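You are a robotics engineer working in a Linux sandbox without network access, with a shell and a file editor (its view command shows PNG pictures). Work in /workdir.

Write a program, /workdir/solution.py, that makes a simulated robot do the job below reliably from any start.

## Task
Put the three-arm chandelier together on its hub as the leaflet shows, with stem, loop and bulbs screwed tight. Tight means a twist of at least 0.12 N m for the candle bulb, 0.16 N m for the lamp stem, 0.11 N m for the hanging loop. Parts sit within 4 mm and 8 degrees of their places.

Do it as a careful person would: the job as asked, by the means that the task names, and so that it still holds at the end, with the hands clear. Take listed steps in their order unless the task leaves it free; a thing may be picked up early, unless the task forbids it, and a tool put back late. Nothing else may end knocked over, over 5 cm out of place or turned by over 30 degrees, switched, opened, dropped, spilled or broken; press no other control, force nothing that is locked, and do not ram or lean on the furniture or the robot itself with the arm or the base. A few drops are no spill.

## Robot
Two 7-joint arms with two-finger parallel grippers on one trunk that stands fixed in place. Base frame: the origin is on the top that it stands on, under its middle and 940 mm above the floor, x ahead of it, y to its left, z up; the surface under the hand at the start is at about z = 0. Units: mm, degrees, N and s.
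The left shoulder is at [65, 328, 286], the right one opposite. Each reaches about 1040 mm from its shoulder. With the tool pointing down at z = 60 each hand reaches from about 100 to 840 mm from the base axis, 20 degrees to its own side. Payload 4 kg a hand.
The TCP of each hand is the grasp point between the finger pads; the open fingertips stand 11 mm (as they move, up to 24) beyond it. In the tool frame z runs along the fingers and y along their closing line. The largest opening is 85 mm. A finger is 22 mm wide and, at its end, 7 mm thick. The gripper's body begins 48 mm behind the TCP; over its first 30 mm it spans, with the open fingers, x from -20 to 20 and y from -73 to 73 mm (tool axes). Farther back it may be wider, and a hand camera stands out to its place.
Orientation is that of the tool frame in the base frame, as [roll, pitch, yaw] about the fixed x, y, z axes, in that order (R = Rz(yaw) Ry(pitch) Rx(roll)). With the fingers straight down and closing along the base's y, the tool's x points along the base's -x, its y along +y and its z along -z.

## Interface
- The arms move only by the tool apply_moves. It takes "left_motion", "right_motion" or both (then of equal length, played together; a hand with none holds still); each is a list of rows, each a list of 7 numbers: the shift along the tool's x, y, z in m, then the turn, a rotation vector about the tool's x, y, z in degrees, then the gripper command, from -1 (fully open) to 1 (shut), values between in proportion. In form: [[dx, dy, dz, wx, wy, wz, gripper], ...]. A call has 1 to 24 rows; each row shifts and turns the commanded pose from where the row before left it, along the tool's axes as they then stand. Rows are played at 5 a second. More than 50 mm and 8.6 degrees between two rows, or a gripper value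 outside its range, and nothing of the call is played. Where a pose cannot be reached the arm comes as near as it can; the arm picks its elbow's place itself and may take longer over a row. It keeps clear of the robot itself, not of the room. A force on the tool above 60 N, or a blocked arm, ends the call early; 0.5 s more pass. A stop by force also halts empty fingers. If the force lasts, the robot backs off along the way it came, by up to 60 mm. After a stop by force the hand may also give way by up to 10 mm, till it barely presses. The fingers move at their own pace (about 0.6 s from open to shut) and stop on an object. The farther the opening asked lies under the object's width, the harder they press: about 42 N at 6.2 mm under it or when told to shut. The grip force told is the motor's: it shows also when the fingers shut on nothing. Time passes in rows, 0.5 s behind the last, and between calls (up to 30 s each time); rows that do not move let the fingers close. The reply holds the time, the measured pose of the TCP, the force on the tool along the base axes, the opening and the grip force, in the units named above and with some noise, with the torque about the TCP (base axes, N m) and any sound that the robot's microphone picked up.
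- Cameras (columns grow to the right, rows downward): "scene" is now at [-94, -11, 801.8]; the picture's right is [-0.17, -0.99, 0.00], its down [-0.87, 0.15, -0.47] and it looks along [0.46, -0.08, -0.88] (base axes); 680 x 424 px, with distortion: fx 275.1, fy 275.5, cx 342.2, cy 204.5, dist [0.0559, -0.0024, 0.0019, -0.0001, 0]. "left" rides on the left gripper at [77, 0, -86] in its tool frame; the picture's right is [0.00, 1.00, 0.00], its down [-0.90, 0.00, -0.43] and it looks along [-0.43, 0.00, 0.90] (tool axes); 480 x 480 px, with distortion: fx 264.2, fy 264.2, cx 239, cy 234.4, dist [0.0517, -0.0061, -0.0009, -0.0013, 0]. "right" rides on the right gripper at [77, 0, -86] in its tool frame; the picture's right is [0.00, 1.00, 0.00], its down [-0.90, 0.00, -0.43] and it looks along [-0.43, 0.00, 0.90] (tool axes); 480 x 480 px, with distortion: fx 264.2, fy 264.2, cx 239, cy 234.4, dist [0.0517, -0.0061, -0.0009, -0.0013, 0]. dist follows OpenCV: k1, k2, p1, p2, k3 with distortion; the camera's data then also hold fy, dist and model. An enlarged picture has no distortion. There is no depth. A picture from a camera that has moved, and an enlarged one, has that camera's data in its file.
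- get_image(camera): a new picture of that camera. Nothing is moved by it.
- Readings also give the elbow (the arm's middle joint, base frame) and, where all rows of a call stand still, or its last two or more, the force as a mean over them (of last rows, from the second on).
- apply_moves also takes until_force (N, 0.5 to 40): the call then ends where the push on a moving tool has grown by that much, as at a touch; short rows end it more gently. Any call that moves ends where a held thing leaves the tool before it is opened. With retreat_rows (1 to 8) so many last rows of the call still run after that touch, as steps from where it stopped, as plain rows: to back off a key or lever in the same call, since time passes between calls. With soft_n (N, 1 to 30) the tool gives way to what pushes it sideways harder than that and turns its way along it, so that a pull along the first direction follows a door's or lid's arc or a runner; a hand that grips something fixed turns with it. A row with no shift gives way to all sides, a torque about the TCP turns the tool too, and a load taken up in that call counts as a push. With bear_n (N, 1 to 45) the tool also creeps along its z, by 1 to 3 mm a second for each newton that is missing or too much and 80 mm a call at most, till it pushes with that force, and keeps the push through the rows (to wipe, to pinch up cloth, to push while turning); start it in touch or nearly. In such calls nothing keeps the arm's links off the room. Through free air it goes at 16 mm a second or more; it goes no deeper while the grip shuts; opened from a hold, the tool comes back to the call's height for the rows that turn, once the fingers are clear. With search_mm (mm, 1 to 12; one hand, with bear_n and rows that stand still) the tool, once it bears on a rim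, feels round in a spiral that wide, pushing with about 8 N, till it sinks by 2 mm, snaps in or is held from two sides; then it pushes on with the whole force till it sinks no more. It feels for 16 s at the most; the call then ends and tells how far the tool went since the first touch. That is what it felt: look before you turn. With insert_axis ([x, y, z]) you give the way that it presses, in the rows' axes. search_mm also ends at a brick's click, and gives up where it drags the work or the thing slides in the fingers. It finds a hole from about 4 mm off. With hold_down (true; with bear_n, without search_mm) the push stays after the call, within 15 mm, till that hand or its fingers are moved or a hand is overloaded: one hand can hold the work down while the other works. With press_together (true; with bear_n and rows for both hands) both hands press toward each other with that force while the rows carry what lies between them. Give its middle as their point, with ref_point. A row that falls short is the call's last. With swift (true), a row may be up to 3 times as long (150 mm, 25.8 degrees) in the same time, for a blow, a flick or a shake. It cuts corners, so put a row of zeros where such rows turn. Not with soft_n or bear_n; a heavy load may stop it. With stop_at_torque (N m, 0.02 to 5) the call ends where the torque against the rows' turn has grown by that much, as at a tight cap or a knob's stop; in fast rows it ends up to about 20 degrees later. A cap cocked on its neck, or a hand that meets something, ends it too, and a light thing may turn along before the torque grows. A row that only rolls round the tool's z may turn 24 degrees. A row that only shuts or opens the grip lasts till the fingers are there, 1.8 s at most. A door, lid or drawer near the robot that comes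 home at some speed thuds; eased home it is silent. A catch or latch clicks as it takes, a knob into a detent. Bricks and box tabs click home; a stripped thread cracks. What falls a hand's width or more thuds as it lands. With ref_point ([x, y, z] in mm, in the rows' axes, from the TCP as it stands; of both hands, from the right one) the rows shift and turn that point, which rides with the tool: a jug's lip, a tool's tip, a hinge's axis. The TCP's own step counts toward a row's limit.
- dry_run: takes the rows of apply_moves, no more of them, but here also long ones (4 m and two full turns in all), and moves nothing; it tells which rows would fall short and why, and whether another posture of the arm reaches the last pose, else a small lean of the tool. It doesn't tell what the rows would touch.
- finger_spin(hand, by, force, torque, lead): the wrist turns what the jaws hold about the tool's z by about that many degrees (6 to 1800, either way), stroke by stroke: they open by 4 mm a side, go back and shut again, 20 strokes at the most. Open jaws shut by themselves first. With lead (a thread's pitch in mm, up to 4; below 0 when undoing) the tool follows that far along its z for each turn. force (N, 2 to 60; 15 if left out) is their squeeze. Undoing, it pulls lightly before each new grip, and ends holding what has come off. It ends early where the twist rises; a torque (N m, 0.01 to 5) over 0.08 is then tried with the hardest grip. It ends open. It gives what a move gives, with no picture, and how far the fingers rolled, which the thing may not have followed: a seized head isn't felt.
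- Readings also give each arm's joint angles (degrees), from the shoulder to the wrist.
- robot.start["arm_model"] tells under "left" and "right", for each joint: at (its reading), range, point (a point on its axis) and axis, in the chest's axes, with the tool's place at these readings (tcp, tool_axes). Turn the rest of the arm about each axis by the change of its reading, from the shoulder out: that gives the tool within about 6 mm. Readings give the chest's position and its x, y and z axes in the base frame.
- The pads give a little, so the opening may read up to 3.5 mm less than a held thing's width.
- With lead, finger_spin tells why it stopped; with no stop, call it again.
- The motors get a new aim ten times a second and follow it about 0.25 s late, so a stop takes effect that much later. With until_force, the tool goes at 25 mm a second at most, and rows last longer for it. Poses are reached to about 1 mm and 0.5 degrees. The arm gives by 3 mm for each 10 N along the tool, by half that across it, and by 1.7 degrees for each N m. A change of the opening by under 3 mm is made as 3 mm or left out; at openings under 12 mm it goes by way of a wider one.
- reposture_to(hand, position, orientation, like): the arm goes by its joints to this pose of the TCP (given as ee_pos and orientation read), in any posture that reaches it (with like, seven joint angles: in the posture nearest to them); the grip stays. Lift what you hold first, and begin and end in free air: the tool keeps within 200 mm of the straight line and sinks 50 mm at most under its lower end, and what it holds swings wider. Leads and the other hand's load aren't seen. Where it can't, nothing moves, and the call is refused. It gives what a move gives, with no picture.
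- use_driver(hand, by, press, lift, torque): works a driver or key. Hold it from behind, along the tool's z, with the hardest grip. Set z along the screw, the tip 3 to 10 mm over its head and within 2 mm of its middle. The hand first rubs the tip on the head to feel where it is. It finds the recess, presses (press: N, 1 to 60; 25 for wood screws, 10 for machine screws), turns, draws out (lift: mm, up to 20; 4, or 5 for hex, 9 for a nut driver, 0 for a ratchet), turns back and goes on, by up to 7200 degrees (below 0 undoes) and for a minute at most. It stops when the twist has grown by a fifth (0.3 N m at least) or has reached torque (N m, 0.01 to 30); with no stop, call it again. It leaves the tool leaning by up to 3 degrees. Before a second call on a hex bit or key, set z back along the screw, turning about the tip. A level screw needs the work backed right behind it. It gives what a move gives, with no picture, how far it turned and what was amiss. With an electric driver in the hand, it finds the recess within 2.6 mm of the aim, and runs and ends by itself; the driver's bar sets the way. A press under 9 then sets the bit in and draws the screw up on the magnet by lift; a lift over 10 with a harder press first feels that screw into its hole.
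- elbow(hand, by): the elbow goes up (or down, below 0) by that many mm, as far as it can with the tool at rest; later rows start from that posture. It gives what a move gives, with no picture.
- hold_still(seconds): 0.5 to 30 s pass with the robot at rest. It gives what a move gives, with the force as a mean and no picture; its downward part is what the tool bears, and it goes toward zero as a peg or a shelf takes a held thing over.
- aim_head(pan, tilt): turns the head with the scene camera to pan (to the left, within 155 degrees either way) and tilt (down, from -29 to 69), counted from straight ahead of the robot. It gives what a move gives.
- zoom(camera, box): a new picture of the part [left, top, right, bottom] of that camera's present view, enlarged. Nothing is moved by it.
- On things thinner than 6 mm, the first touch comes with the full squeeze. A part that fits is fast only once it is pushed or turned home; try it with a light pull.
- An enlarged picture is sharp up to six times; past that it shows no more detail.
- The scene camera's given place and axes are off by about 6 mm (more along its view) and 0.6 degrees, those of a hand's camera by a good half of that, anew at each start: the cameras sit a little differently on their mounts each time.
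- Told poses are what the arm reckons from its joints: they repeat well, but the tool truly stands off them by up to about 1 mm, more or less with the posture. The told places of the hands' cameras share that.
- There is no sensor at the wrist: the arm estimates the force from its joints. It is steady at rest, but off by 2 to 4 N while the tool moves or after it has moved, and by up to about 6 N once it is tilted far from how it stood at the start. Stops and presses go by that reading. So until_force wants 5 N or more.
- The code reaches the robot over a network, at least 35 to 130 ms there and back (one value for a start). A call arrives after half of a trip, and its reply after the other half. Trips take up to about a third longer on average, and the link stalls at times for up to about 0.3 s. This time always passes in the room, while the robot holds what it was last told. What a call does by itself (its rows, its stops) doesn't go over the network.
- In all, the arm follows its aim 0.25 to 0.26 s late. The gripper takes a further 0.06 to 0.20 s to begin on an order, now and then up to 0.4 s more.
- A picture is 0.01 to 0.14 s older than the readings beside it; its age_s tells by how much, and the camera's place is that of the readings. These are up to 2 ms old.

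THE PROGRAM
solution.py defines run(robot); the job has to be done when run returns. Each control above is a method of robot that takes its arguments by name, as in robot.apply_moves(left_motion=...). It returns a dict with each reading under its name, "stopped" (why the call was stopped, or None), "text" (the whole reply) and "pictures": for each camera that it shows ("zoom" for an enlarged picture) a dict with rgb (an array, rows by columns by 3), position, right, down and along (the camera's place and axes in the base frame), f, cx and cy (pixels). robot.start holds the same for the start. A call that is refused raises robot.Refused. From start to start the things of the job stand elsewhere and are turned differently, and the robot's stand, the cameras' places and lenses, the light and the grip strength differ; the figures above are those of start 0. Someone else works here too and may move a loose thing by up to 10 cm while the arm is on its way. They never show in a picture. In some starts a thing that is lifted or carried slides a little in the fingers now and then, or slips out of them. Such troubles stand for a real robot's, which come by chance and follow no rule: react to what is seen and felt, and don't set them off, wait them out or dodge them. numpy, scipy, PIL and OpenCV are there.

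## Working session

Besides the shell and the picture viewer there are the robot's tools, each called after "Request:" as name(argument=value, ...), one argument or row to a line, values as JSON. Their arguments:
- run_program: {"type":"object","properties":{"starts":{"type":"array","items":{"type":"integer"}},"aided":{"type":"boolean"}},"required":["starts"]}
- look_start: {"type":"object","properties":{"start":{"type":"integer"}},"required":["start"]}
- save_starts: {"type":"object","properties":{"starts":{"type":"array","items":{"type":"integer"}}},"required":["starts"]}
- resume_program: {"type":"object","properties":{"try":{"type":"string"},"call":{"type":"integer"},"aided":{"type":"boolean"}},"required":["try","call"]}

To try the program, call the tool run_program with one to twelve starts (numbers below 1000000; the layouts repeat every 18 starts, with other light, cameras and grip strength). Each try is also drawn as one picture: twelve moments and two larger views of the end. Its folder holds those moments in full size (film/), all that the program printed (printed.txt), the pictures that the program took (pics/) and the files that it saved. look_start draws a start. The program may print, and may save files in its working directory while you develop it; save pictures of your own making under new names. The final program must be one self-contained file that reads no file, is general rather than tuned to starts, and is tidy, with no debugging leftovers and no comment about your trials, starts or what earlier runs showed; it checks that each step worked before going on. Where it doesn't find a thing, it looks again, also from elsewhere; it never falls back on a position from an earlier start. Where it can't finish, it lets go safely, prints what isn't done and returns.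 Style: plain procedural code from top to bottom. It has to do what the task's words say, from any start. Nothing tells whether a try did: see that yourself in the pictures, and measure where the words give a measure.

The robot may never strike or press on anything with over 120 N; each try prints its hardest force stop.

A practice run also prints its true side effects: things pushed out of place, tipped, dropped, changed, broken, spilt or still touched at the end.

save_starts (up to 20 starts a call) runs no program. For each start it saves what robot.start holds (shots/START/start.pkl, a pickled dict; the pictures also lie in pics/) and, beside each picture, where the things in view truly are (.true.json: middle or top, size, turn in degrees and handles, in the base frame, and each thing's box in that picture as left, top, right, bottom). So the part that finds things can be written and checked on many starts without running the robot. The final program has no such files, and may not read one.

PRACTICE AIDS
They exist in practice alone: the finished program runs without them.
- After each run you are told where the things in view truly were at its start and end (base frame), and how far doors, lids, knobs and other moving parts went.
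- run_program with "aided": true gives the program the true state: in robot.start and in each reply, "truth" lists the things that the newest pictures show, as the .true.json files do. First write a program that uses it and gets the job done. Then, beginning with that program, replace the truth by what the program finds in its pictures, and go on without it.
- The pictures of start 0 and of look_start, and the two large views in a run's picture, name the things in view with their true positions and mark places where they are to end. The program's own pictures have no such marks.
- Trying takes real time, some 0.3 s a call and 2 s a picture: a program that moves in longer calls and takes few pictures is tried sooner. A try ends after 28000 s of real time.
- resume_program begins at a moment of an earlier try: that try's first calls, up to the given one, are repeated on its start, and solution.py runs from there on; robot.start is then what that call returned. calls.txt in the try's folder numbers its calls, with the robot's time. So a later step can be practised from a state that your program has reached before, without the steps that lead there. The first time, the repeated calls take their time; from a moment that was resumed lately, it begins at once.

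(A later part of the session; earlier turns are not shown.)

```bash
cd /workdir && cat src/20_fit.py src/22_match.py
```

```text
# ---------------------------------------------------------------- fitting outlines to pictures
# A view is a picture with its camera's pose ("eye"), its lens and the hands that may be in the way.

# The share of its outline that shows as edges on each kind of thing; bright metal shows the least.
SHOWING = {"arm": 0.62, "stem": 0.6, "bulb": 0.72, "cup": 0.76, "cover": 0.78, "sleeve": 0.84, "loop": 0.82,
           "hub": 0.75, "arm board": 0.7, "trim board": 0.65, "jig": 0.75, "leaflet": 0.95, "bowl": 0.8, "beaker": 0.85}
SURE, LIKELY, ABSENT = 0.88, 0.72, 0.5


def edge_field(rgb, blur):
    """Per pixel, the products xx, xy and yy of the colour gradient."""
    image = cv2.GaussianBlur(np.sqrt(rgb.astype(np.float32) + 12) * 20, (0, 0), blur)
    gx, gy = (cv2.Sobel(image, cv2.CV_32F, a, 1 - a, scale=0.125) for a in (1, 0))
    return np.stack([(gx * gx).mean(2), (gx * gy).mean(2), (gy * gy).mean(2)], -1)


def edge_strength(field, nx, ny):
    """The gradient across a line with this normal, and what is left of it if a slant is held against it."""
    xx, xy, yy = np.moveaxis(field, -1, 0)
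    across = np.maximum(xx * nx * nx + 2 * xy * nx * ny + yy * ny * ny, 0)
    slope = np.sqrt(across)
    return slope, np.maximum(slope - 2.2 * np.sqrt(np.maximum(xx + yy - across, 0)) - 0.3, 0)


def project(view, points):
    local = (points - view["eye"][:3, 3]) @ view["eye"][:3, :3]
    return local[..., :2] / np.maximum(local[..., 2:], 1) * view["f"] + view["centre"]


def visible(view, points, others=()):
    """Which points a view shows, with the robot and these other things (kind, pose) in the way."""
    eye = view["eye"][:3, 3]
    pixels = project(view, points)
    keep = ((pixels > 3) & (pixels < np.array(view["rgb"].shape[1::-1]) - 4)).all(1)
    keep &= ~hidden_by_limbs(view["limbs"], points, eye)
    for tool, width in view["hands"]:
        back = inverse(tool)
        keep &= ~hidden_by_hand(width, carry(back, points), carry(back, eye))
    for kind, T in others:
        back = inverse(T)
        keep &= ~hidden_by(kind, carry(back, points), carry(back, eye))
    return keep


def seen_outline(view, kind, T, step, others=()):
    """The part's outline in a view: its points in the room, their pixels and the normals there."""
    points, ways = outline(kind, carry(inverse(T), view["eye"][:3, 3]), step)
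    points, ways = carry(T, points), ways @ T[:3, :3].T
    pixels = project(view, points)
    normals = unit(project(view, points + 0.1 * ways) - pixels)[:, ::-1] * (1, -1)
    keep = visible(view, points, others)
    return points[keep], pixels[keep], normals[keep]


def edges_near(view, kind, T, reach, step, others=()):
    """For each outline point: where it is, the way in which a move of it shows, the size of a pixel
    there, and the offsets (along that way) and weights of the strongest edges within reach."""
    points, pixels, normals = seen_outline(view, kind, T, step, others)
    if len(points) == 0:
        return points, points, np.zeros(0), np.zeros((0, 6)), np.zeros((0, 6))
    local = carry(inverse(view["eye"]), points)
    way = np.c_[normals, -(normals * local[:, :2]).sum(1) / local[:, 2]] @ view["eye"][:3, :3].T
    grain = np.maximum(local[:, 2], 20) / view["f"]
    n = int(np.clip(reach / np.median(grain), 4, 70))
    line = (pixels[:, None] + np.arange(-n, n + 1)[:, None] * normals[:, None]).astype(np.float32)
    field = cv2.remap(view["field"], line, None, cv2.INTER_LINEAR)
    slope, strength = edge_strength(field, normals[:, :1], normals[:, 1:])
    before, at, after = slope[:, :-2], slope[:, 1:-1], slope[:, 2:]
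    weight = ((at > before) & (at >= after)) * strength[:, 1:-1] ** 2 / (strength[:, 1:-1] ** 2 + 6)
    offset = np.arange(1 - n, n) + np.clip((after - before) / np.maximum(4 * at - 2 * before - 2 * after, 1e-6), -1, 1)
    best = np.argsort(-weight * (1 - 0.5 * abs(offset) / n), 1)[:, :6]
    return (points, way, grain, np.take_along_axis(offset, best, 1) * grain[:, None],
            np.take_along_axis(weight, best, 1))


def leverage(T, points, ways):
    """How far each point goes along its way for a small shift and turn of a pose, in that pose's axes."""
    points, ways = carry(inverse(T), points), ways @ T[:3, :3]
    return np.c_[ways, np.cross(points, ways)]


def settle(J, offsets, weights, spread, stiffness, strain):
    """The change of the unknowns that best lays the outline points on edges, against a spring."""
    change = np.zeros(J.shape[1])
    for _ in range(6):
        likely = weights * np.exp(-0.5 * ((offsets - (J @ change)[:, None]) / spread[:, None]) ** 2)
        likely /= (likely.sum(1, keepdims=True) + 0.25) * spread[:, None] ** 2 * 8
        change = np.linalg.solve((J.T * likely.sum(1)) @ J + stiffness,
                                 J.T @ (likely * offsets).sum(1) - stiffness @ strain)
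    return change


def agreement(views, kind, T, others=()):
    """How well the part's visible outline lies on edges in the views; about 1 where the pose is right."""
    found = [edges_near(view, kind, T, 1.0, 2.0, others) for view in views]
    _, _, grain, offsets, weights = (np.concatenate(a) for a in zip(*found))
    near = np.exp(-0.5 * (offsets / np.maximum(0.5, grain)[:, None]) ** 4)
    return float(np.minimum(2 * weights * near, 1).max(1, initial=0).sum() / (len(grain) + 10) / SHOWING[kind])


def fit_all(views, seen, doubt, others=(), loose=None):
    """Lays the outlines of things on the edges of the views, from poses that are off by about doubt.

    Each is given as (kind, pose, slack); the slack is how far it may be off along and about its own axes, or None
    if it rides on the one before it. loose gives the slack of cameras that may be off on their mounts.
    The result is the poses, their agreement with the views, and the corrections of the loose cameras.
    """
    loose = loose or {}
    views = [dict(view) for view in views]
    kinds, poses, slacks = (list(a) for a in zip(*seen))
    leaders = [b for b, slack in enumerate(slacks) if slack]
    group = [n - 1 for n in accumulate(bool(slack) for slack in slacks)]
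    slack = np.array([*filter(None, slacks)] + [(0.2,) * 3 + (0.06,) * 3] * len(views) + list(loose.values()), float)
    stiffness = np.diag((slack * np.repeat([1, np.pi / 180], 3)).ravel() ** -2)
    slot = {camera: len(leaders) + len(views) + k for k, camera in enumerate(loose)}
    strain = np.zeros(slack.shape)

    def beside(b):
        return [*others, *(pair for k, pair in enumerate(zip(kinds, poses)) if k != b)]

    for spread in [*np.geomspace(doubt, 0.3, 2 + int(2.5 * np.log(doubt / 0.3))), 0.22]:
        rows = []
        centres = [pose(poses[b][:3, :3], middle(kinds[b], poses[b])) for b in leaders]
        for b, v in np.ndindex(len(seen), len(views)):
            points, way, grain, offsets, weights = edges_near(views[v], kinds[b], poses[b], 3 * spread,
                                                              3.0 if spread > 0.6 else 1.5, beside(b))
            J = np.zeros((len(points), *slack.shape))
            J[:, group[b]] = leverage(centres[group[b]], points, way)
            J[:, len(leaders) + v] = -leverage(views[v]["eye"], points, way)
            if views[v]["camera"] in slot:
                J[:, slot[views[v]["camera"]]] = J[:, len(leaders) + v]
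            rows.append((J.reshape(len(points), slack.size), offsets, weights, np.maximum(spread, 0.8 * grain)))
        change = settle(*(np.concatenate(a) for a in zip(*rows)), stiffness, strain.ravel()).reshape(-1, 6)
        strain += change
        poses = [centres[g] @ twist(change[g]) @ inverse(centres[g]) @ T for g, T in zip(group, poses)]
        poses = [frame(T[:3, 2], T[:3, 0], T[:3, 3]) for T in poses]
        for view, own in zip(views, change[len(leaders):]):
            view["eye"] = view["eye"] @ twist(own + (change[slot[view["camera"]]] if view["camera"] in slot else 0))
    scores = [agreement(views, kinds[b], poses[b], beside(b)) for b in range(len(seen))]
    return poses, scores, {camera: twist(strain[k]) for camera, k in slot.items()}


def fit(views, kind, T, doubt, others=(), slack=(15, 15, 15, 15, 15, 15), loose=None):
    poses, scores, _ = fit_all(views, [(kind, T, slack)], doubt, others, loose)
    return poses[0], scores[0]


# ---------------------------------------------------------------- finding things in pictures
# How a thing may rest: (roll, pitch, height of its middle, range of yaws that look different).

TIPPED = [(0, 0, 16, 1), (18, 0, 16, 360)]
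RESTS = {"hub": [(0, 0, 88, 120)], "cover": TIPPED, "cup": TIPPED,
         "arm": [(side * roll, pitch, level, 360) for roll, pitch, level in ((82, 0, 20), (100, 0, 20), (95, 42, 45))
                 for side in (-1, 1)] + [(0, 0, 61, 360)],
         "stem": [(90, 0, 22, 360), (0, 0, 65, 1)], "loop": [(102, 0, 16, 360), (0, 0, 33, 180)],
         "sleeve": [(90, 0, 19, 180), (0, 0, 28, 1)], "bulb": [(88, 0, 24, 360), (68, 0, 30, 360), (0, 0, 55, 1)],
         "arm board": [(0, 0, 20, 360)], "trim board": [(0, 0, 13, 360)], "jig": [(0, 0, 26, 90)],
         "leaflet": [(0, 0, 74, 360)], "bowl": [(0, 0, 95, 1)], "beaker": [(0, 0, 93, 1)]}
# Parts that look much the same end for end: the height to turn them about, and how much better that has to fit.
REVERSIBLE = {"bulb": (48, 0.05), "stem": (43, 0.05), "cup": (6.5, 0.35), "cover": (4.5, 0.03)}
PLANE_Z = 20.0
SLANTS = 12


@lru_cache(120)
def stencils(kind, cell, aside, height):
    """A thing's resting poses with their outlines as cast on a level plane: slant, row and column of each point."""
    eye = np.array([aside, 0.0, height])
    low, high = bounds(kind)
    size = np.linalg.norm(high - low)
    made = []
    for roll, pitch, level, yaws in RESTS[kind]:
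        step = 45 if RESTS[kind] is TIPPED else min(12, 400 * cell / size)
        for yaw in np.linspace(0, yaws, int(yaws / step + 0.99), endpoint=False):
            T = (pose(place=eye * (level - PLANE_Z) / height) @ turn(Z, yaw) @ turn(Y, pitch) @ turn(X, roll)
                 @ pose(place=-(low + high) / 2))
            points, ways = outline(kind, carry(inverse(T), eye), 2.5 * cell)
            ends = carry(T, [points, points + ways])
            here, there = (eye + (ends - eye) * height / (height - ends[..., 2:]))[..., :2] / cell
            slant = np.arctan2(*(there - here).T[::-1]) / np.pi * SLANTS
            made.append((T, np.rint([np.rint(slant) % SLANTS, here[:, 1], here[:, 0]]).astype(np.int16)))
    return made


def slant_maps(view, patch, cell, half):
    """For a square of the level plane as a view shows it: how near each cell is to an edge of each slant."""
    x, y = np.meshgrid(*[np.arange(-2 * half, 2 * half + 1) * cell / 2] * 2)
    pixels = project(view, carry(patch, np.stack([x, y, 0 * x], -1))).astype(np.float32)
    shrink = np.linalg.norm(pixels[2 * half, 2 * half] - pixels[2 * half + 1, 2 * half])
    smooth = cv2.GaussianBlur(view["rgb"], (0, 0), max(0.3, 0.4 * shrink))
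    field = edge_field(cv2.remap(smooth, pixels, None, cv2.INTER_LINEAR, borderMode=cv2.BORDER_REPLICATE), 0.7)
    inside = ((pixels > 0) & (pixels < view["rgb"].shape[1::-1])).all(-1)
    maps = []
    for a in np.arange(SLANTS) * np.pi / SLANTS:
        strength = edge_strength(field, float(-np.sin(a)), float(np.cos(a)))[1] * inside
        edges = cv2.dilate(strength ** 2 / (strength ** 2 + 12), np.ones((3, 3)))
        near = cv2.GaussianBlur(edges, (0, 0), 1.0)[::2, ::2]
        maps.append(near - 0.8 * cv2.blur(near, (15, 15)))
    return np.rint(np.array(maps) * 100).astype(np.int8)


def guesses(view, spot, kinds, cell=2, span=43):
    """The likeliest poses of these kinds within span cells of a spot that they may rest on, as (merit, kind, pose)."""
    sight = view["eye"][:3, 3] - spot - PLANE_Z * Z
    patch = frame(Z, sight + 1e-3 * X, spot + PLANE_Z * Z)
    height = 1.3 ** np.rint(np.log(sight[2]) / np.log(1.3))
    aside = height * np.rint(np.hypot(*sight[:2]) / sight[2] * 7) / 7
    margin = 65
    windows = np.lib.stride_tricks.sliding_window_view(slant_maps(view, patch, cell, span + margin),
                                                       (2 * span + 1,) * 2, (1, 2))
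    found = []
    for kind in kinds:
        made = stencils(kind, cell, aside, height)
        merits = np.array([windows[slant, row + margin, column + margin].sum(0, dtype=np.int16) / (len(row) + 8)
                           for _, (slant, row, column) in made])
        for _ in range(4):
            k, row, column = np.unravel_index(merits.argmax(), merits.shape)
            found.append((merits[k, row, column], kind,
                          patch @ shift((column - span) * cell, (row - span) * cell, 0) @ made[k][0]))
            merits[:, max(row - 6, 0):row + 7, max(column - 6, 0):column + 7] = -100
    return found


def best_views(views, point, radius, how_many):
    """The views, each from a place of its own, that best show what lies within a radius of a point."""
    def rating(view):
        sight = view["eye"][:3, 3] - point
        shown = visible(view, point + radius * np.array([0 * X, X, -X, Y, -Y])).mean()
        return shown ** 3 * unit(sight)[2] / max(np.linalg.norm(sight) / view["f"], radius / 60)

    chosen = []
    for worth, view in sorted(((rating(view), view) for view in views), key=lambda pair: -pair[0]):
        if worth > 0.02 and all(apart(view["eye"], other["eye"])[0] > 40 for other in chosen):
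            chosen.append(view)
    return chosen[:how_many]


def around(some, point, radius):
    """Those of some bodies (kind, pose) that come within a radius of a point."""
    return [(kind, T) for kind, T in some if box_distance(carry(inverse(T), point), *bounds(kind)) < radius]


def floor_under(points, others, margin):
    """The height of the table, or of a stand's plate widened by a margin, under each point."""
    floor = np.zeros(len(points))
    for kind, T in others:
        if kind in STANDS:
            _, _, length, width, _, top = STANDS[kind][0]
            floor[(abs(carry(inverse(T), points)[:, :2]) - margin < (length / 2, width / 2)).all(1)] = top
    return floor


def above_floor(kind, T, others):
    points = carry(T, skin(kind))
    return (points[:, 2] - floor_under(points, others, -2)).min()


def has_room(kind, T, others, overlap):
    """Whether a thing can be there without going deeper than overlap into the floor or another part."""
    near = [other for other in around(others, middle(kind, T), 80) if other[0] in (*PARTS, "hub", kind)]
    if kind not in PARTS:
        return all(other != kind or apart(T, there)[0] > 60 for other, there in near)
    return above_floor(kind, T, others) > -1.5 * overlap and all(
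        min(gap(kind, T, *other), gap(*other, kind, T)) > -overlap
        and np.linalg.norm(middle(kind, T) - middle(*other)) > 8 for other in near)


def either_way(views, kind, T, score, doubt, others, loose=None, caution=0.0):
    """A part's pose and score, or those of the part turned end for end if that fits better or rests better."""
    height, margin = REVERSIBLE[kind]
    turned, turned_score = fit(views, kind, T @ shift(0, 0, 2 * height) @ turn(X, 180), doubt, others, loose=loose)
    rests, turned_rests = (0.1 * (abs(above_floor(kind, way, others)) < 3.5) for way in (T, turned))
    if turned_score + turned_rests > score + rests + margin + caution:
        return fit(views, kind, turned, doubt / 2, others, loose=loose)
    return T, score


def fit_resting(views, kind, T, doubt, others):
    """Fits a thing that rests among others, in the views that show it best; tries it end for end, too."""
    views = best_views(views, middle(kind, T), 35, 4 if kind in PARTS else 7)
    if not views:
        return T, 0.0
    others = around(others, middle(kind, T), 90)
    slack = (15,) * 6 if kind in PARTS else (15, 15, 0.3 if kind in STANDS else 6, 0.1, 0.1, 10)
    T, score = fit(views, kind, T, doubt, others, slack)
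    if score > 0.3:
        T, score = fit(views, kind, T, doubt / 2, others, slack)
    if score > 0.3 and kind in REVERSIBLE and (score < SURE or kind in RINGS):
        T, score = either_way(views, kind, T, score, doubt, others)
    return T, score


def search(views, wanted, spots, present):
    """Looks round the spots for the wanted kinds; gives (kind, pose) for each thing that is found."""
    wanted, found, doubtful = list(wanted), [], []
    cell = 2 if set(wanted) & {*PARTS, "hub"} else 4

    def accept(kind, T):
        if kind in wanted and has_room(kind, T, present + found, 3):
            found.append((kind, T))
            wanted.remove(kind)

    for rank in range(3):
        ideas = [idea for spot in spots if wanted
                 for view in best_views(views, spot + PLANE_Z * Z, 40 * cell, rank + 1)[rank:]
                 for idea in guesses(view, spot, sorted(set(wanted)), cell)]
        tried = []
        for _, kind, T in sorted(ideas, key=lambda idea: -idea[0]):
            if kind in wanted and tried.count(kind) < 14 and has_room(kind, T, present + found, 9):
                tried.append(kind)
                T, score = fit_resting(views, kind, T, 2 * cell, present + found)
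                if score > SURE:
                    accept(kind, T)
                elif score > LIKELY:
                    doubtful.append((score, kind, T))
    for _, kind, T in sorted(doubtful, key=lambda idea: -idea[0]):
        accept(kind, T)
    return found
```

```bash
cd /workdir && cat src/30_robot.py src/40_grips.py
```

```text
# ---------------------------------------------------------------- talking to the robot

HANDS = ("left", "right")
OTHER = {"left": "right", "right": "left"}
OUTWARD = {"left": Y, "right": -Y}
link = {}
hands = {hand: {} for hand in HANDS}
cameras = {camera: {} for camera in (*HANDS, "scene")}
things = []


class Trouble(Exception):
    """A step did not go as planned."""


class Refusal(Trouble):
    """The robot did not take a call."""


class Dropped(Trouble):
    """A part has left the fingers."""


class Deadlock(Exception):
    """A step failed, and trying it again would do harm."""


def persist(attempts, step, *arguments):
    """Tries a step until it works; tells whether it did."""
    for _ in range(attempts):
        try:
            step(*arguments)
            return True
        except Trouble as trouble:
            print(f"Setback: {trouble}.")
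        except Deadlock as deadlock:
            print(f"Cannot go on: {deadlock}.")
            break
    return False


def forget(thing):
    things[:] = [other for other in things if other is not thing]
    link["stale"] = True


def known(state, *kinds):
    """The things that are "loose", "held" or "fitted"; only those of these kinds, if any are given."""
    return [thing for thing in things if thing["state"] == state and (thing["kind"] in kinds or not kinds)]


def take_readings(reply):
    for hand, state in hands.items():
        if hand + "_ee_pos" in reply:
            axes = Rotation.from_euler("xyz", reply[hand + "_orientation"], degrees=True).as_matrix()
            state.update(tool=pose(axes, reply[hand + "_ee_pos"]), width=float(reply[hand + "_gripper_width"]),
                         joints=np.array(reply[hand + "_joint angles"]), elbow=np.array(reply[hand + "_elbow"]),
                         force=np.array(reply[hand + "_force"]), torque=np.array(reply[hand + "_torque"]))


def follow_load(stopped):
    """Keeps track of the part that a hand holds, and objects if it is gone."""
    for hand, state in hands.items():
        part = state["load"]
        if part:
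            part["pose"] = state["tool"] @ inverse(part["grip"])
            if "left the tool" in stopped or state["width"] < (part["width"] - 6 if part["kind"] in RINGS else 1.5):
                state["aim"], link["stale"] = state["tool"], True
                let_go(hand, part["width"] + 10)
                raise Dropped(f"the {part['kind']} slipped out of the fingers")


def call(control, **arguments):
    """Uses one of the robot's controls and takes note of the readings."""
    robot = link["robot"]
    try:
        reply = getattr(robot, control)(**arguments)
    except robot.Refused as refusal:
        raise Refusal(f"{control} was refused: {refusal}") from refusal
    take_readings(reply)
    follow_load(reply.get("stopped") or "")
    return reply


def camera_pose(picture):
    return frame(picture["along"], picture["right"], picture["position"])


def connect(robot):
    """Takes the arms' measures and the cameras' mounts from the robot's start."""
    link.clear()
    link.update(robot=robot, surveys=0)
    things.clear()
    for state in hands.values():
        state.clear()
    take_readings(robot.start)
    chest = pose(np.array(robot.start["chest axes"]).T, robot.start["chest position"])
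    for hand, state in hands.items():
        model = robot.start["arm_model"][hand]
        _, shoulder, _, elbow, _, wrist, _, tcp = carry(chest, [*model["point"], model["tcp"]])
        state.update(aim=state["tool"], shoulder=shoulder, opening=85.0, load=None,
                     lengths=np.linalg.norm(np.diff([shoulder, elbow, wrist, tcp], axis=0), axis=1))
    for camera, state in cameras.items():
        picture = robot.start["pictures"][camera]
        state.update(mount=inverse(carrier(camera)) @ camera_pose(picture), correction=np.eye(4), f=picture["f"],
                     centre=np.array([picture["cx"], picture["cy"]]), size=np.array(picture["rgb"].shape[1::-1]))


def carrier(camera):
    return hands[camera]["tool"] if camera in hands else np.eye(4)


def wrist_at(hand, tool):
    return tool[..., :3, 3] - tool[..., :3, 2] * hands[hand]["lengths"][2]


def limb(hand):
    """Points along the middle of an arm, from its foot to the hand."""
    state = hands[hand]
    return along([state["shoulder"] - 180 * Z, state["shoulder"], state["elbow"], wrist_at(hand, state["tool"]),
                  carry(state["tool"], -240 * Z)], 40)[0]


def rows_along(path, opening):
    """The rows of apply_moves that lead from the first pose of a path through the others, and the poses they give.

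    The robot takes rows to a tenth of a millimetre, so each row makes up for the rounding of those before it.
    """
    rows, poses = [], path[:1]
    for goal in path[1:]:
        step = inverse(poses[-1]) @ goal
        move, spin = step[:3, 3].round(1), Rotation.from_matrix(step[:3, :3]).as_rotvec(degrees=True).round(1)
        rows.append([*(move / 1000).tolist(), *spin.tolist(), float(np.clip(1 - opening / 42.5, -1, 1))])
        poses.append(poses[-1] @ twist(np.r_[move, np.radians(spin)]))
    return rows, poses


def roll_between(A, B):
    """How far a tool still has to roll about its z after it has tilted from A's z to B's."""
    left = (turn(unit(np.cross(A[:3, 2], B[:3, 2])), angle_between(A[:3, 2], B[:3, 2])) @ A)[:3, :3].T @ B[:3, :3]
    return np.degrees(np.arctan2(left[1, 0], left[0, 0]))


def sweep(A, B, extra_roll=0, stride=45.0, swing=8.0):
    """Poses on the straight way from A to B; the tool may roll a whole turn more on it."""
    axis = unit(np.cross(A[:3, 2], B[:3, 2]))
    tilt, roll = angle_between(A[:3, 2], B[:3, 2]), roll_between(A, B) + extra_roll
    n = int(max(apart(A, B)[0] / stride, np.hypot(tilt, roll) / swing)) + 1
    return [pose((turn(axis, tilt * s) @ A @ turn(Z, roll * s))[:3, :3], A[:3, 3] * (1 - s) + B[:3, 3] * s)
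            for s in np.arange(1, n + 1) / n]


def play(hand, path, **options):
    """Moves a hand through the poses of a path; gives the reason if it was stopped.

    Rows count from the commanded pose ("aim"), which is followed here and drawn toward the readings.
    """
    state = hands[hand]
    while path:
        path = sweep(state["aim"], path[0], stride=49, swing=8.45)[:-1] + path
        n = len(path) if len(path) <= 24 else min(24, len(path) - 4)
        rows, poses = rows_along([state["aim"], *path[:n]], state["opening"])
        reply = call("apply_moves", **{hand + "_motion": rows}, **options)
        stopped = reply["stopped"]
        ends = [between(A, B, k / 10) for A, B in zip(poses, poses[1:]) for k in range(11)] if stopped else poses[-1:]
        state["aim"] = min(ends, key=lambda T: np.hypot(*apart(T, state["tool"])))
        if "out of reach" in reply["text"] or max(apart(state["aim"], state["tool"])) > 8:
            state["aim"] = state["tool"]
        elif apart(poses[0], state["tool"])[0] > 40 and not options:
            state["aim"] = between(state["aim"], state["tool"], 0.3)
        if stopped:
            return stopped
        path = path[n:]
    return None


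def glide(hand, goal, stride=25.0, **options):
    """Moves a hand straight to a pose; gives the reason if it was stopped."""
    return play(hand, sweep(hands[hand]["aim"], goal, stride=stride) + [goal], **options)


def set_fingers(hand, opening):
    hands[hand]["opening"] = opening
    play(hand, [hands[hand]["aim"]])


def let_go(hand, opening):
    hands[hand]["load"]["state"], hands[hand]["load"] = "loose", None
    set_fingers(hand, opening)


def snap(camera, target, size):
    """A view from a camera, enlarged to about this size round a point."""
    state = cameras[camera]
    lens = dict(state, eye=carrier(camera) @ state["mount"] @ state["correction"])
    depth = max(carry(inverse(lens["eye"]), target)[2], 30)
    half = state["size"] / 2 * np.clip(state["f"] * size / depth / state["size"][1], 1 / 6, 1)
    spot = np.clip(project(lens, np.asarray(target, float)), half, state["size"] - half)
    box = [int(round(a)) for a in (*(spot - half), *(spot + half))]
    picture = call("zoom", camera=camera, box=box)["pictures"]["zoom"]
    return dict(camera=camera, rgb=picture["rgb"], field=edge_field(picture["rgb"], 1.0), f=picture["f"],
                eye=camera_pose(picture) @ state["correction"], centre=np.array([picture["cx"], picture["cy"]]),
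                hands=[(hand["tool"], hand["width"]) for hand in hands.values()],
                limbs=np.concatenate([limb(hand) for hand in HANDS]))


# ---------------------------------------------------------------- choosing grips
# A grip is the tool's pose in the part's frame. The jaws close on a line of the part (the z axis of a pose).
# A hold gives that pose, the stretch of the line that the pads touch, the width there and a cost; then what is
# tried: places on the line, slants of the tool against it, turns round it and depths by which the tips pass it.

AXIS = np.eye(4)
ALL_ROUND = range(0, 360, 15)
FROM_ABOVE = (0, 10, -10)
FROM_ASIDE = [side * slant for slant in range(45, 151, 15) for side in (1, -1)]
ENDWISE = [end + slant for end in (0, 180) for slant in (0, 10, -10, 20, -20, 30, -30, 42, -42)]
EDGEWISE = (90, -90, 82, -82, 98, -98)
HOLDS = {
    "arm": [(shift(3, 0, 0), (0, 7.8), 14, 0, (4,), FROM_ABOVE, (0,), (3.3, 2.3, 1.5)),
            (shift(SOCKET_X, 0, 0), (10, 59), 19, 0, (36, 26, 46, 56), FROM_ASIDE, range(0, 360, 10),
             (10, 7.5, 5, 3.5)),
            (frame(X, Z, (61.7, 0, -18.5)), (-9, 9), 9, 0.8, (0,), FROM_ASIDE, EDGEWISE, (8, 6, 4, 3)),
            (frame(X - 0.46 * Z, Z, (47.5, 0, -15.4)), (-9, 9), 9, 1.2, (0,), FROM_ASIDE, EDGEWISE, (8, 6, 4, 3)),
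            (AXIS, (-20, -2), 8, 2.5, (-14,), FROM_ASIDE, (90, -90), (5, 3))],
    "cover": [(AXIS, (0, 9), 58, 0, (9.5, 8, 6.5, 5, 11, 12.5, 14), ENDWISE, ALL_ROUND, (8, 4))],
    "stem": [(AXIS, (50, 54), 32, 0, (50,), FROM_ABOVE, ALL_ROUND, (4.5,)),
             (AXIS, (33, 54), 32, 0, (41, 34, 48, 28, 55, 60), FROM_ASIDE, ALL_ROUND, (12, 9, 6, 4)),
             (AXIS, (0, 4), 26, 2, (2, -4), FROM_ASIDE, ALL_ROUND, (10, 6)),
             (AXIS, (72, 91), 18, 1, (81.5,), FROM_ASIDE, ALL_ROUND, (10, 6))],
    "loop": [(AXIS, (18, 51), 7, 0, (33,), FROM_ABOVE, (0, 180), (11.5,)),
             (AXIS, (0, 8), 24, 0, (4, -2, 8), FROM_ASIDE, np.arange(0, 360, 7.5), (9, 6, 4)),
             (frame(Y, X, 33 * Z), (-1, 1), 37, 0.5, (0,), ENDWISE, ALL_ROUND, (6, 4.5, 3.5, 2.5))],
    "cup": [(AXIS, (0, 13), 52, 0, (10, 8.5, 7, 11.5, 13, 14.5, 16, 3), ENDWISE, ALL_ROUND, (8, 4))],
    "sleeve": [(AXIS, (0, 46), 27, 0, (32, 38, 44, 23, 14, 6), range(-135, 136, 15), ALL_ROUND, (11, 8, 5.5, 4))],
    "bulb": [(AXIS, (42, 54), 35, 0, (47,), FROM_ABOVE, ALL_ROUND, (11,)),
             (AXIS, (42, 54), 35, 0, (46, 40, 53, 58), FROM_ASIDE, ALL_ROUND, (12, 9, 6, 4)),
             (AXIS, (3, 12), 11, 1.5, (1,), FROM_ASIDE, ALL_ROUND, (9, 6))],
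}
# A part can be fitted from a grip that slants at most this much and leaves it free up to this height.
FITTING_GRIP = {"arm": (25, -2.5), "cover": (50, -7), "stem": (30, 20), "loop": (30, 10), "cup": (50, -15),
                "sleeve": (50, 11), "bulb": (30, 18)}
HOVER = 120.0


def ready(kind, grip, width):
    """Whether a part can be fitted from this grip."""
    slant, height = FITTING_GRIP[kind]
    return (angle_between(grip[:3, 2], -Z) <= slant
            and carry(grip, fingertip(width) * Z)[2] - 11 * abs(grip[2, 0]) >= height)


@lru_cache(None)
def grips(kind):
    """The grips on a kind of part, their widths, and a cost that grows as they get less firm."""
    made = []
    for base, stretch, width, hold_cost, places, slants, turns, depths in HOLDS[kind]:
        line = np.arange(*stretch, 0.5)[:, None] * Z
        for z, slant, depth in product(places, slants, depths):
            plain = shift(0, 0, z) @ turn(Y, slant) @ frame(-Z, X) @ shift(0, 0, depth - fingertip(width))
            across, _, ahead = carry(inverse(plain), line).T
            covered = np.clip(np.minimum((11 - abs(across)) / 4, (fingertip(width) - ahead) / 7), 0, 1)
            firm = np.sort(covered)[-14:].mean()
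            cost = hold_cost + 6 * (1 - firm) ** 2 + 0.01 * abs(z - places[0]) + 0.04 * (depths[0] - depth)
            for k, angle in enumerate(turns if firm > 0.25 else ()):
                grip = base @ turn(Z, angle) @ plain
                if k == 0 or kind in FLAT:
                    clear = hand_gap(grip, width + 6, skin(kind)[::2], HOVER) > 1
                    off = angle_between(grip[:3, 2], -Z)
                    passing = off / 25 if ready(kind, grip, width) else 3 + abs(off - 95) / 60 + 0.1 * grip[2, 0]
                if clear:
                    made.append((grip, width, cost + passing))
    return [np.array(column) for column in zip(*made)]


def squared(kind, grip):
    """The same grip, counted so that the jaws close along the y of a round part."""
    return grip if kind in FLAT else turn(Z, 90 - np.degrees(np.arctan2(grip[1, 1], grip[0, 1]))) @ grip


def crowding(room, enough):
    """A cost for having less than enough room."""
    return np.inf if room < 0.6 else 4 * max(1 - room / enough, 0) ** 2


def takers(kind, grip, width):
    """The grips (cost, grip, width) with which the other hand can take over from a squared grip, the best first."""
    return takers_after(kind, tuple(squared(kind, grip).round(4).ravel()), width)


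@lru_cache(2000)
def takers_after(kind, given, given_width):
    given = np.reshape(given, (4, 4))
    every, widths, costs = grips(kind)
    found = []
    for k in np.flatnonzero((every[:, 2, 2] < -0.999) & (abs(every[:, 0, 0] * every[:, 1, 0]) < 0.01)):
        if 70 < angle_between(given[:3, 2], -Z) and ready(kind, every[k], widths[k]):
            room = min(hand_gap(A, a + 12, carry(B, hand_skin(b, 6)), HOVER) for (A, a), (B, b) in
                       permutations([(given, given_width), (every[k], widths[k])]))
            if room > 2:
                found.append((costs[k] + crowding(room, 7), every[k], widths[k]))
    return sorted(found, key=lambda taker: taker[0])


def bodies(*left_out):
    return [(thing["kind"], thing["pose"]) for thing in things if not any(thing is other for other in left_out)]


def cloud(some):
    """Points on these bodies, but for the stands' plates, and on the columns of the robot."""
    a, z = np.mgrid[0:2 * np.pi:0.2, 0:340:10].reshape(2, -1)
    feet = [(state["shoulder"][:2], LIMB_RADIUS + 3) for state in hands.values()] + [((0, 0), 62)]
    return np.concatenate([carry(T, skin(kind)[skin(kind)[:, 2] > 10.5] if kind in STANDS else skin(kind))
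                           for kind, T in some]
                          + [np.c_[x + r * np.cos(a), y + r * np.sin(a), z] for (x, y), r in feet])


def straying(tool, width):
    """A cost for reaching low and far beyond the boards, where things may stand that were not seen."""
    corners = carry(tool, hand_skin(width, 500))
    beyond = (corners[:, :2] @ link["area"][:, :2].T + link["area"][:, 2]).max(1)
    return (max((beyond - corners[:, 2] / 2).max() - 20, 0) / 60) ** 2


def floor_gap(tool, width, others):
    points = carry(tool, hand_skin(width, 12))
    points = points[points[:, 2] < 30]
    return (points[:, 2] - floor_under(points, others, 2)).min(initial=20)


def ways_of_seeing(kind, T):
    """The poses that stand for a resting part: a round one with its x upward, a sleeve either way up."""
    if kind not in FLAT:
        T = frame(T[:3, 2], Z + 0.02 * X, T[:3, 3])
    return [T, T @ shift(0, 0, bounds(kind)[1][2]) @ turn(X, 180)] if kind == "sleeve" else [T]


def pick_cost(plan, others, points):
    """The cost of what is in the way of a pick; sets the opening for it."""
    kind, tool, width = plan["part"]["kind"], plan["pose"] @ plan["grip"], plan["width"]
    cost = crowding(floor_gap(tool, width, others) + 1, 3.2)
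    if cost < np.inf:
        options = [(crowding(floor_gap(tool, width + extra, others), 2.2) + 5 / extra
                    + crowding(hand_gap(tool, width + extra, points, HOVER), 6), width + extra) for extra in (14, 7)]
        cost, plan["opening"] = cost + min(options)[0], min(options)[1]
    if cost < np.inf:
        cost += crowding(hand_gap(tool, width, points), 2.5) + straying(tool, plan["opening"])
        tall = points[points[:, 2] > 56]
        for lifted in way_up(tool) if tool[2, 3] < 80 else ():
            load = carry(plan["grip"] @ inverse(lifted), tall)
            load = load[box_distance(load, *bounds(kind)) < 10]
            room = min(hand_gap(lifted, plan["opening"], tall[::2]), surface_distance(kind, load).min(initial=10))
            cost += min(crowding(room, 10), 6)
        if not ready(kind, plan["grip"], width):
            after = takers(kind, plan["grip"], width)
            cost += 0.5 * after[0][0] if after else 6
    return cost


def way_up(tool):
    """Poses on the way out of a grip: a little up, back along the tool, and up again."""
    return [shift(0, 0, rise) @ tool @ shift(0, 0, -back)
            for rise, back in ((15, 0), (15, 30), (15, 60), (15, 90), (15, HOVER), (60, HOVER), (120, HOVER))]


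def pick_plans(parts, usable, near=None):
    """Yields ways to pick up one of the parts with one of these hands, the best first.

    If near is given, the tool keeps close to that orientation.
    """
    queue, order = [], count()
    for part in parts:
        every, widths, costs = grips(part["kind"])
        others = around(bodies(part), middle(part["kind"], part["pose"]), 260)
        points = cloud(others)
        pinned = any(gap(part["kind"], shift(0, 0, rise) @ part["pose"], *other) < -2.5
                     for other in others if other[0] in PARTS for rise in (6, 12, 20))
        for T, hand in product(ways_of_seeing(part["kind"], part["pose"]), usable):
            tools = T @ every
            lean = np.degrees(np.arccos(np.clip(-tools[:, 2, 2], -1, 1)))
            reach = np.linalg.norm(wrist_at(hand, tools) - hands[hand]["shoulder"], axis=1)
            lowest = (tools[:, 2, 3] + tools[:, 2, 2] * fingertip(widths) - 11 * abs(tools[:, 2, 0])
                      - (widths / 2 + 10) * abs(tools[:, 2, 1]))
            cost = (costs + lean / 20 + np.maximum(abs(reach - 485) - 210, 0) / 20 + 8 * pinned
                    + np.clip((link["hub"]["pose"] - T)[:3, 3] @ OUTWARD[hand] / 100, 0, 1.5))
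            fitting = (lean < 62) & (abs(reach - 485) < 230) & (lowest > -0.4)
            if near is not None:
                fitting &= (tools[:, :3, :3] * near[:3, :3]).sum((1, 2)) > 2.85
            queue += [(cost[k], next(order), dict(part=part, pose=T, hand=hand, grip=every[k], width=widths[k]),
                       (others, points)) for k in np.flatnonzero(fitting)]
    heapq.heapify(queue)
    while queue:
        cost, _, plan, scene = heapq.heappop(queue)
        if scene:
            heapq.heappush(queue, (cost + pick_cost(plan, *scene), next(order), plan, None))
        elif cost < np.inf:
            yield dict(plan, cost=cost)
```

```bash
cd /workdir && cat src/50_moves.py src/55_survey.py
```

```text
# ---------------------------------------------------------------- getting about

REST_POSTURE = [-6, 8, 30, 82, -4, 92, 36]
WATCH_POSTURE = [-3, 14, 34, 114, -41, 88, -36]


def hub_foot():
    return link["hub"]["pose"][:3, 3] * (1, 1, 0)


def raised(hand, tool):
    """The pose lifted to where the hand and its load pass over the lamp, and drawn in to stay in reach."""
    height = max([290.0] + [carry(part["pose"], skin(part["kind"]))[:, 2].max() + 95 for part in known("fitted")])
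    tool = shift(0, 0, max(height - tool[2, 3], 0)) @ tool
    out = wrist_at(hand, tool) - hands[hand]["shoulder"]
    excess = np.hypot(*out[:2]) - np.sqrt(max(690 ** 2 - out[2] ** 2, 0))
    return shift(*-unit(out[:2]) * max(excess, 0), 0) @ tool


def in_reach(hand, legs):
    """Whether the arm can follow these legs, each a pose and the extra roll on the way to it."""
    path = [hands[hand]["aim"]]
    for goal, roll in legs:
        path += sweep(path[-1], goal, roll, 300, 50)
    rows = rows_along(path[:25], hands[hand]["opening"])[0]
    return "every row is in reach" in call("dry_run", **{hand + "_motion": rows})["text"]


def route(hand, goal, *later):
    """A path over the lamp to the goal, from which the later poses are in reach; None if there is none."""
    state = hands[hand]
    here = state["aim"]
    up, over = raised(hand, here), raised(hand, goal)
    wrist = state["joints"][6] * OUTWARD[hand][1] + roll_between(up, over)
    for roll in sorted((0, 360, -360), key=lambda roll: abs(wrist + roll)):
        legs = [(up, 0), (over, roll), (goal, 0)]
        if abs(wrist + roll) < 290 and in_reach(hand, legs + [(T, 0) for T in later]):
            return (sweep(here, up) + sweep(up, over, roll, swing=8.4) + [over] + sweep(over, goal, stride=35) + [goal])
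    return None


def travel(hand, path):
    stopped = play(hand, path)
    if stopped or apart(hands[hand]["tool"], path[-1])[0] > 6:
        raise Trouble(f"the {hand} arm did not arrive: {stopped or 'it fell short'}")


def go_to(hand, goal, *later):
    """Takes a hand to the goal if that and the later poses are in reach; tells whether they are."""
    path = route(hand, goal, *later)
    if path:
        travel(hand, path)
    return bool(path)


def reposture(hand, goal, posture):
    """Takes an arm by its joints to a pose, in a posture like the given one; tells whether it found a way."""
    try:
        call("reposture_to", hand=hand, position=goal[:3, 3].tolist(), like=posture,
             orientation=Rotation.from_matrix(goal[:3, :3]).as_euler("xyz", degrees=True).tolist())
    except Refusal:
        return False
    hands[hand]["aim"] = goal if max(apart(hands[hand]["tool"], goal)) < 5 else hands[hand]["tool"]
    return hands[hand]["aim"] is goal


def park(hand, goal, posture):
    """Takes a hand to a pose in free air and the arm to a good posture there; tells whether both worked."""
    state = hands[hand]
    if max(apart(state["aim"], goal)) > 12 and not go_to(hand, goal):
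        glide(hand, shift(0, 0, 50) @ raised(hand, state["aim"]), 45)
        if not reposture(hand, shift(0, 0, 50) @ raised(hand, goal), posture):
            return False
        glide(hand, goal, 45)
    return abs(state["joints"] - posture).max() < 30 or reposture(hand, goal, posture)


def rest(hand):
    """Parks a hand well out of the way."""
    goal = frame(-Z, X, 380 * X + 520 * OUTWARD[hand] + 400 * Z)
    if not park(hand, goal, REST_POSTURE) and apart(hands[hand]["aim"], goal)[0] > 12:
        raise Trouble(f"the {hand} arm finds no way aside")


def watch(hand):
    """Parks a hand on its own side with its camera on the lamp; an arm that is wound up goes aside first."""
    out = OUTWARD[hand]
    goal = frame(-Z - out, out, hub_foot() + 290 * out + 290 * Z)
    if not park(hand, goal, WATCH_POSTURE):
        rest(hand)
        if not go_to(hand, goal):
            raise Trouble(f"the {hand} arm cannot look at the lamp")


def inner_first():
    """The hands, beginning with the one that is farther over toward the other's side."""
    return sorted(HANDS, key=lambda hand: hands[hand]["tool"][:3, 3] @ OUTWARD[hand])


def both_watch():
    for hand in inner_first():
        watch(hand)


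def clear_hands():
    for hand in inner_first():
        rest(hand)


# ---------------------------------------------------------------- looking the work over

def grid(centre, xs, ys):
    return [centre + x * X + y * Y for x in xs for y in ys]


def view_from(hand, tool, target, *sizes):
    """The hand's views of a target from this pose; none if the pose is out of reach."""
    return [snap(hand, target, size) for size in sizes] if go_to(hand, tool) else []


def correct_camera(camera, views, seen, doubt, slack):
    """Finds how a camera sits on its mount from its views of known things."""
    poses, scores, corrections = fit_all(views, seen, doubt, loose={camera: slack})
    cameras[camera]["correction"] = cameras[camera]["correction"] @ corrections[camera]
    for view in views:
        view["eye"] = view["eye"] @ corrections[camera]
    return poses[0], scores[0]


def circle_hub(hand, T):
    """Measures the hub and corrects the hand's camera by looking from all sides; None if no hub is there."""
    out, views, score = OUTWARD[hand], [], 0
    cameras[hand]["correction"] = np.eye(4)
    for z, x, distance in ((-Z, X, 240), (-Z, X, 90), (-Z, -out, 90), (-Z, -X, 90), (-Z, -X - out, 240),
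                           (-Z - 0.6 * out, -X, 110), (0.5 * X - Z, -out, 110)):
        views += view_from(hand, frame(z, x, T[:3, 3]) @ shift(0, 0, -distance), T[:3, 3] + 5 * Z, 120)
        if len(views) == 1:
            T = max(guesses(views[0], T[:3, 3] * (1, 1, 0), ["hub"], span=20), key=lambda idea: idea[0])[2]
            for doubt in (4, 2):
                T, score = fit(views, "hub", T, doubt, slack=(10, 10, 5, 0.5, 0.5, 15))
        elif views:
            for doubt in (4 if len(views) < 4 else 2, 0.5):
                T, score = correct_camera(hand, views, [("hub", T, (10, 10, 10, 1, 1, 5))], doubt,
                                          (4, 4, 4, 0.5, 0.5, 0.5))
        if score < ABSENT:
            break
    rest(hand)
    return T if score > LIKELY and len(views) > 4 else None


def find_hub():
    """Looks for the hub with the head, first where it gazes and then round about, and measures it with both hands."""
    eye = cameras["scene"]["mount"]
    for centre in grid(eye[:3, 3] - eye[:3, 2] * eye[2, 3] / eye[2, 2], (0, 200), (0, 300, -300)):
        view = snap("scene", centre, 450)
        ideas = [idea for spot in grid(centre, (-140, 0, 140), (-210, -70, 70, 210))
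                 for idea in guesses(view, spot, ["hub"])]
        T = max(ideas, key=lambda idea: idea[0])[2]
        for hand in HANDS:
            T = None if T is None else circle_hub(hand, T)
        if T is not None:
            return T
    raise Trouble("the hub is not to be seen")


def take_stock(views, kinds, spots):
    """Keeps those loose things of these kinds that are plainly where they were, and searches for the rest."""
    for thing in known("loose", *kinds):
        thing["pose"], score = fit_resting(views, thing["kind"], thing["pose"], 3, bodies(thing))
        if score < SURE:
            forget(thing)
    wanted = (Counter(kinds) - Counter(thing["kind"] for thing in things)).elements()
    things.extend([dict(kind=kind, pose=T, state="loose") for kind, T in search(views, wanted, spots, bodies())])


def survey():
    """Looks over the whole table with all three cameras, each time from other places than the time before."""
    spread = (1, 1.25, 0.75)[link["surveys"] % 3]
    centre, close, wide = hub_foot(), [], []
    clear_hands()
    for hand in HANDS:
        out = OUTWARD[hand]
        for x, y in spread * np.array([(0, 340), (-180, 340), (-180, 150), (0, 150), (160, 150), (160, 340)]):
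            spot = centre + x * X + y * out
            close += view_from(hand, frame(-Z, X, spot + 390 * Z - 0.25 * x * X), spot + PLANE_Z * Z, 400)
        for y in (130, 340):
            tool = frame(0.45 * X - Z, X, centre + 100 * X + y * out + 390 * Z)
            wide += view_from(hand, tool, tool[:3, 3], 2000)
        rest(hand)
    head = [snap("scene", centre + spread * spot, 290 * spread)
            for spot in grid(PLANE_Z * Z, (-140, 140), (-300, 0, 300))]
    take_stock(close + wide, list(STANDS), grid(centre, (0,), (-260, 0, 260)))
    stands = [(kind, T) for kind, T in bodies() if kind in (*STANDS, "hub")]
    link["area"] = ConvexHull(np.concatenate([carry(T, skin(kind))[:, :2] for kind, T in stands])).equations
    if link["surveys"] == 0:
        correct_camera("scene", head, [(*stand, (0.3,) * 3 + (0.05,) * 3) for stand in stands], 8,
                       (8, 8, 8, 0.8, 0.8, 0.8))
    take_stock(close + wide + head, [*BYSTANDERS, "beaker"], grid(centre, (-140, 100, 340), range(-600, 601, 240)))
    spots = grid(centre, range(-240, 241, 120), range(-420, 421, 120))
    if link["surveys"]:
        spots = grid(centre, range(-360, 361, 120), range(-540, 541, 120)) + grid(centre + 75 * Z, (-60, 60), (-60, 60))
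    take_stock(close + head, PARTS, spots)
    for part in known("loose", *PARTS):
        sunk = np.clip(-above_floor(part["kind"], part["pose"], stands), 0, 4)
        part["pose"] = shift(0, 0, sunk) @ part["pose"]
    link.update(surveys=link["surveys"] + 1, fresh=True, stale=False)


def get_bearings():
    """Finds the hub, its jig and the parts."""
    things.clear()
    link["surveys"] = 0
    clear_hands()
    link["hub"] = dict(kind="hub", pose=find_hub(), state="fitted")
    things.append(link["hub"])
    survey()
    if not known("loose", "jig"):
        raise Trouble("the hub's jig is not to be seen")
    link["hub"]["parent"] = known("loose", "jig")[0]
    link["hub"]["parent"]["state"] = "fitted"


def family(thing):
    """A thing of the lamp and all that rides on it."""
    return [thing] + [rider for other in known("fitted") if other.get("parent") is thing for rider in family(other)]


def relocate(thing, T):
    change = T @ inverse(thing["pose"])
    for member in family(thing):
        moved = change @ member["pose"]
        member["pose"] = frame(moved[:3, 2], moved[:3, 0], moved[:3, 3])


def all_views(target, size):
    return [snap(camera, target, size) for camera in cameras]


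def other_cameras(hand):
    """The slack of the other cameras against the one by which this hand is guided."""
    return {OTHER[hand]: (2, 2, 2, 0.1, 0.1, 0.1), "scene": (3, 3, 3, 0.1, 0.1, 0.1)}


def as_one(thing, slack):
    return [(member["kind"], member["pose"], slack if member is thing else None) for member in family(thing)]


def follow_lamp(hand, parent):
    """Finds the loose jig again, and on it the parent, which has some play. Both hands are watching."""
    jig = link["hub"]["parent"]
    views = all_views(hub_foot() + 30 * Z, 330)
    T, score = fit_resting(views, "jig", jig["pose"], 4, bodies(jig))
    if score < LIKELY:
        found = search(views, ["jig"], [hub_foot()], [])
        if not found:
            raise Trouble("the lamp is not where it was")
        T = min((found[0][1] @ turn(Z, a) for a in range(0, 360, 90)), key=lambda T: apart(T, jig["pose"])[1])
    relocate(jig, T)
    views = all_views(middle(parent["kind"], parent["pose"]), 170)
    poses, scores, _ = fit_all(views, as_one(parent, (4, 4, 2, 1, 1, 3)), 4, bodies(*family(parent)),
                               other_cameras(hand))
    if max(scores) < ABSENT:
        raise Trouble(f"the {parent['kind']} is not where it was")
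    relocate(parent, poses[0])
```

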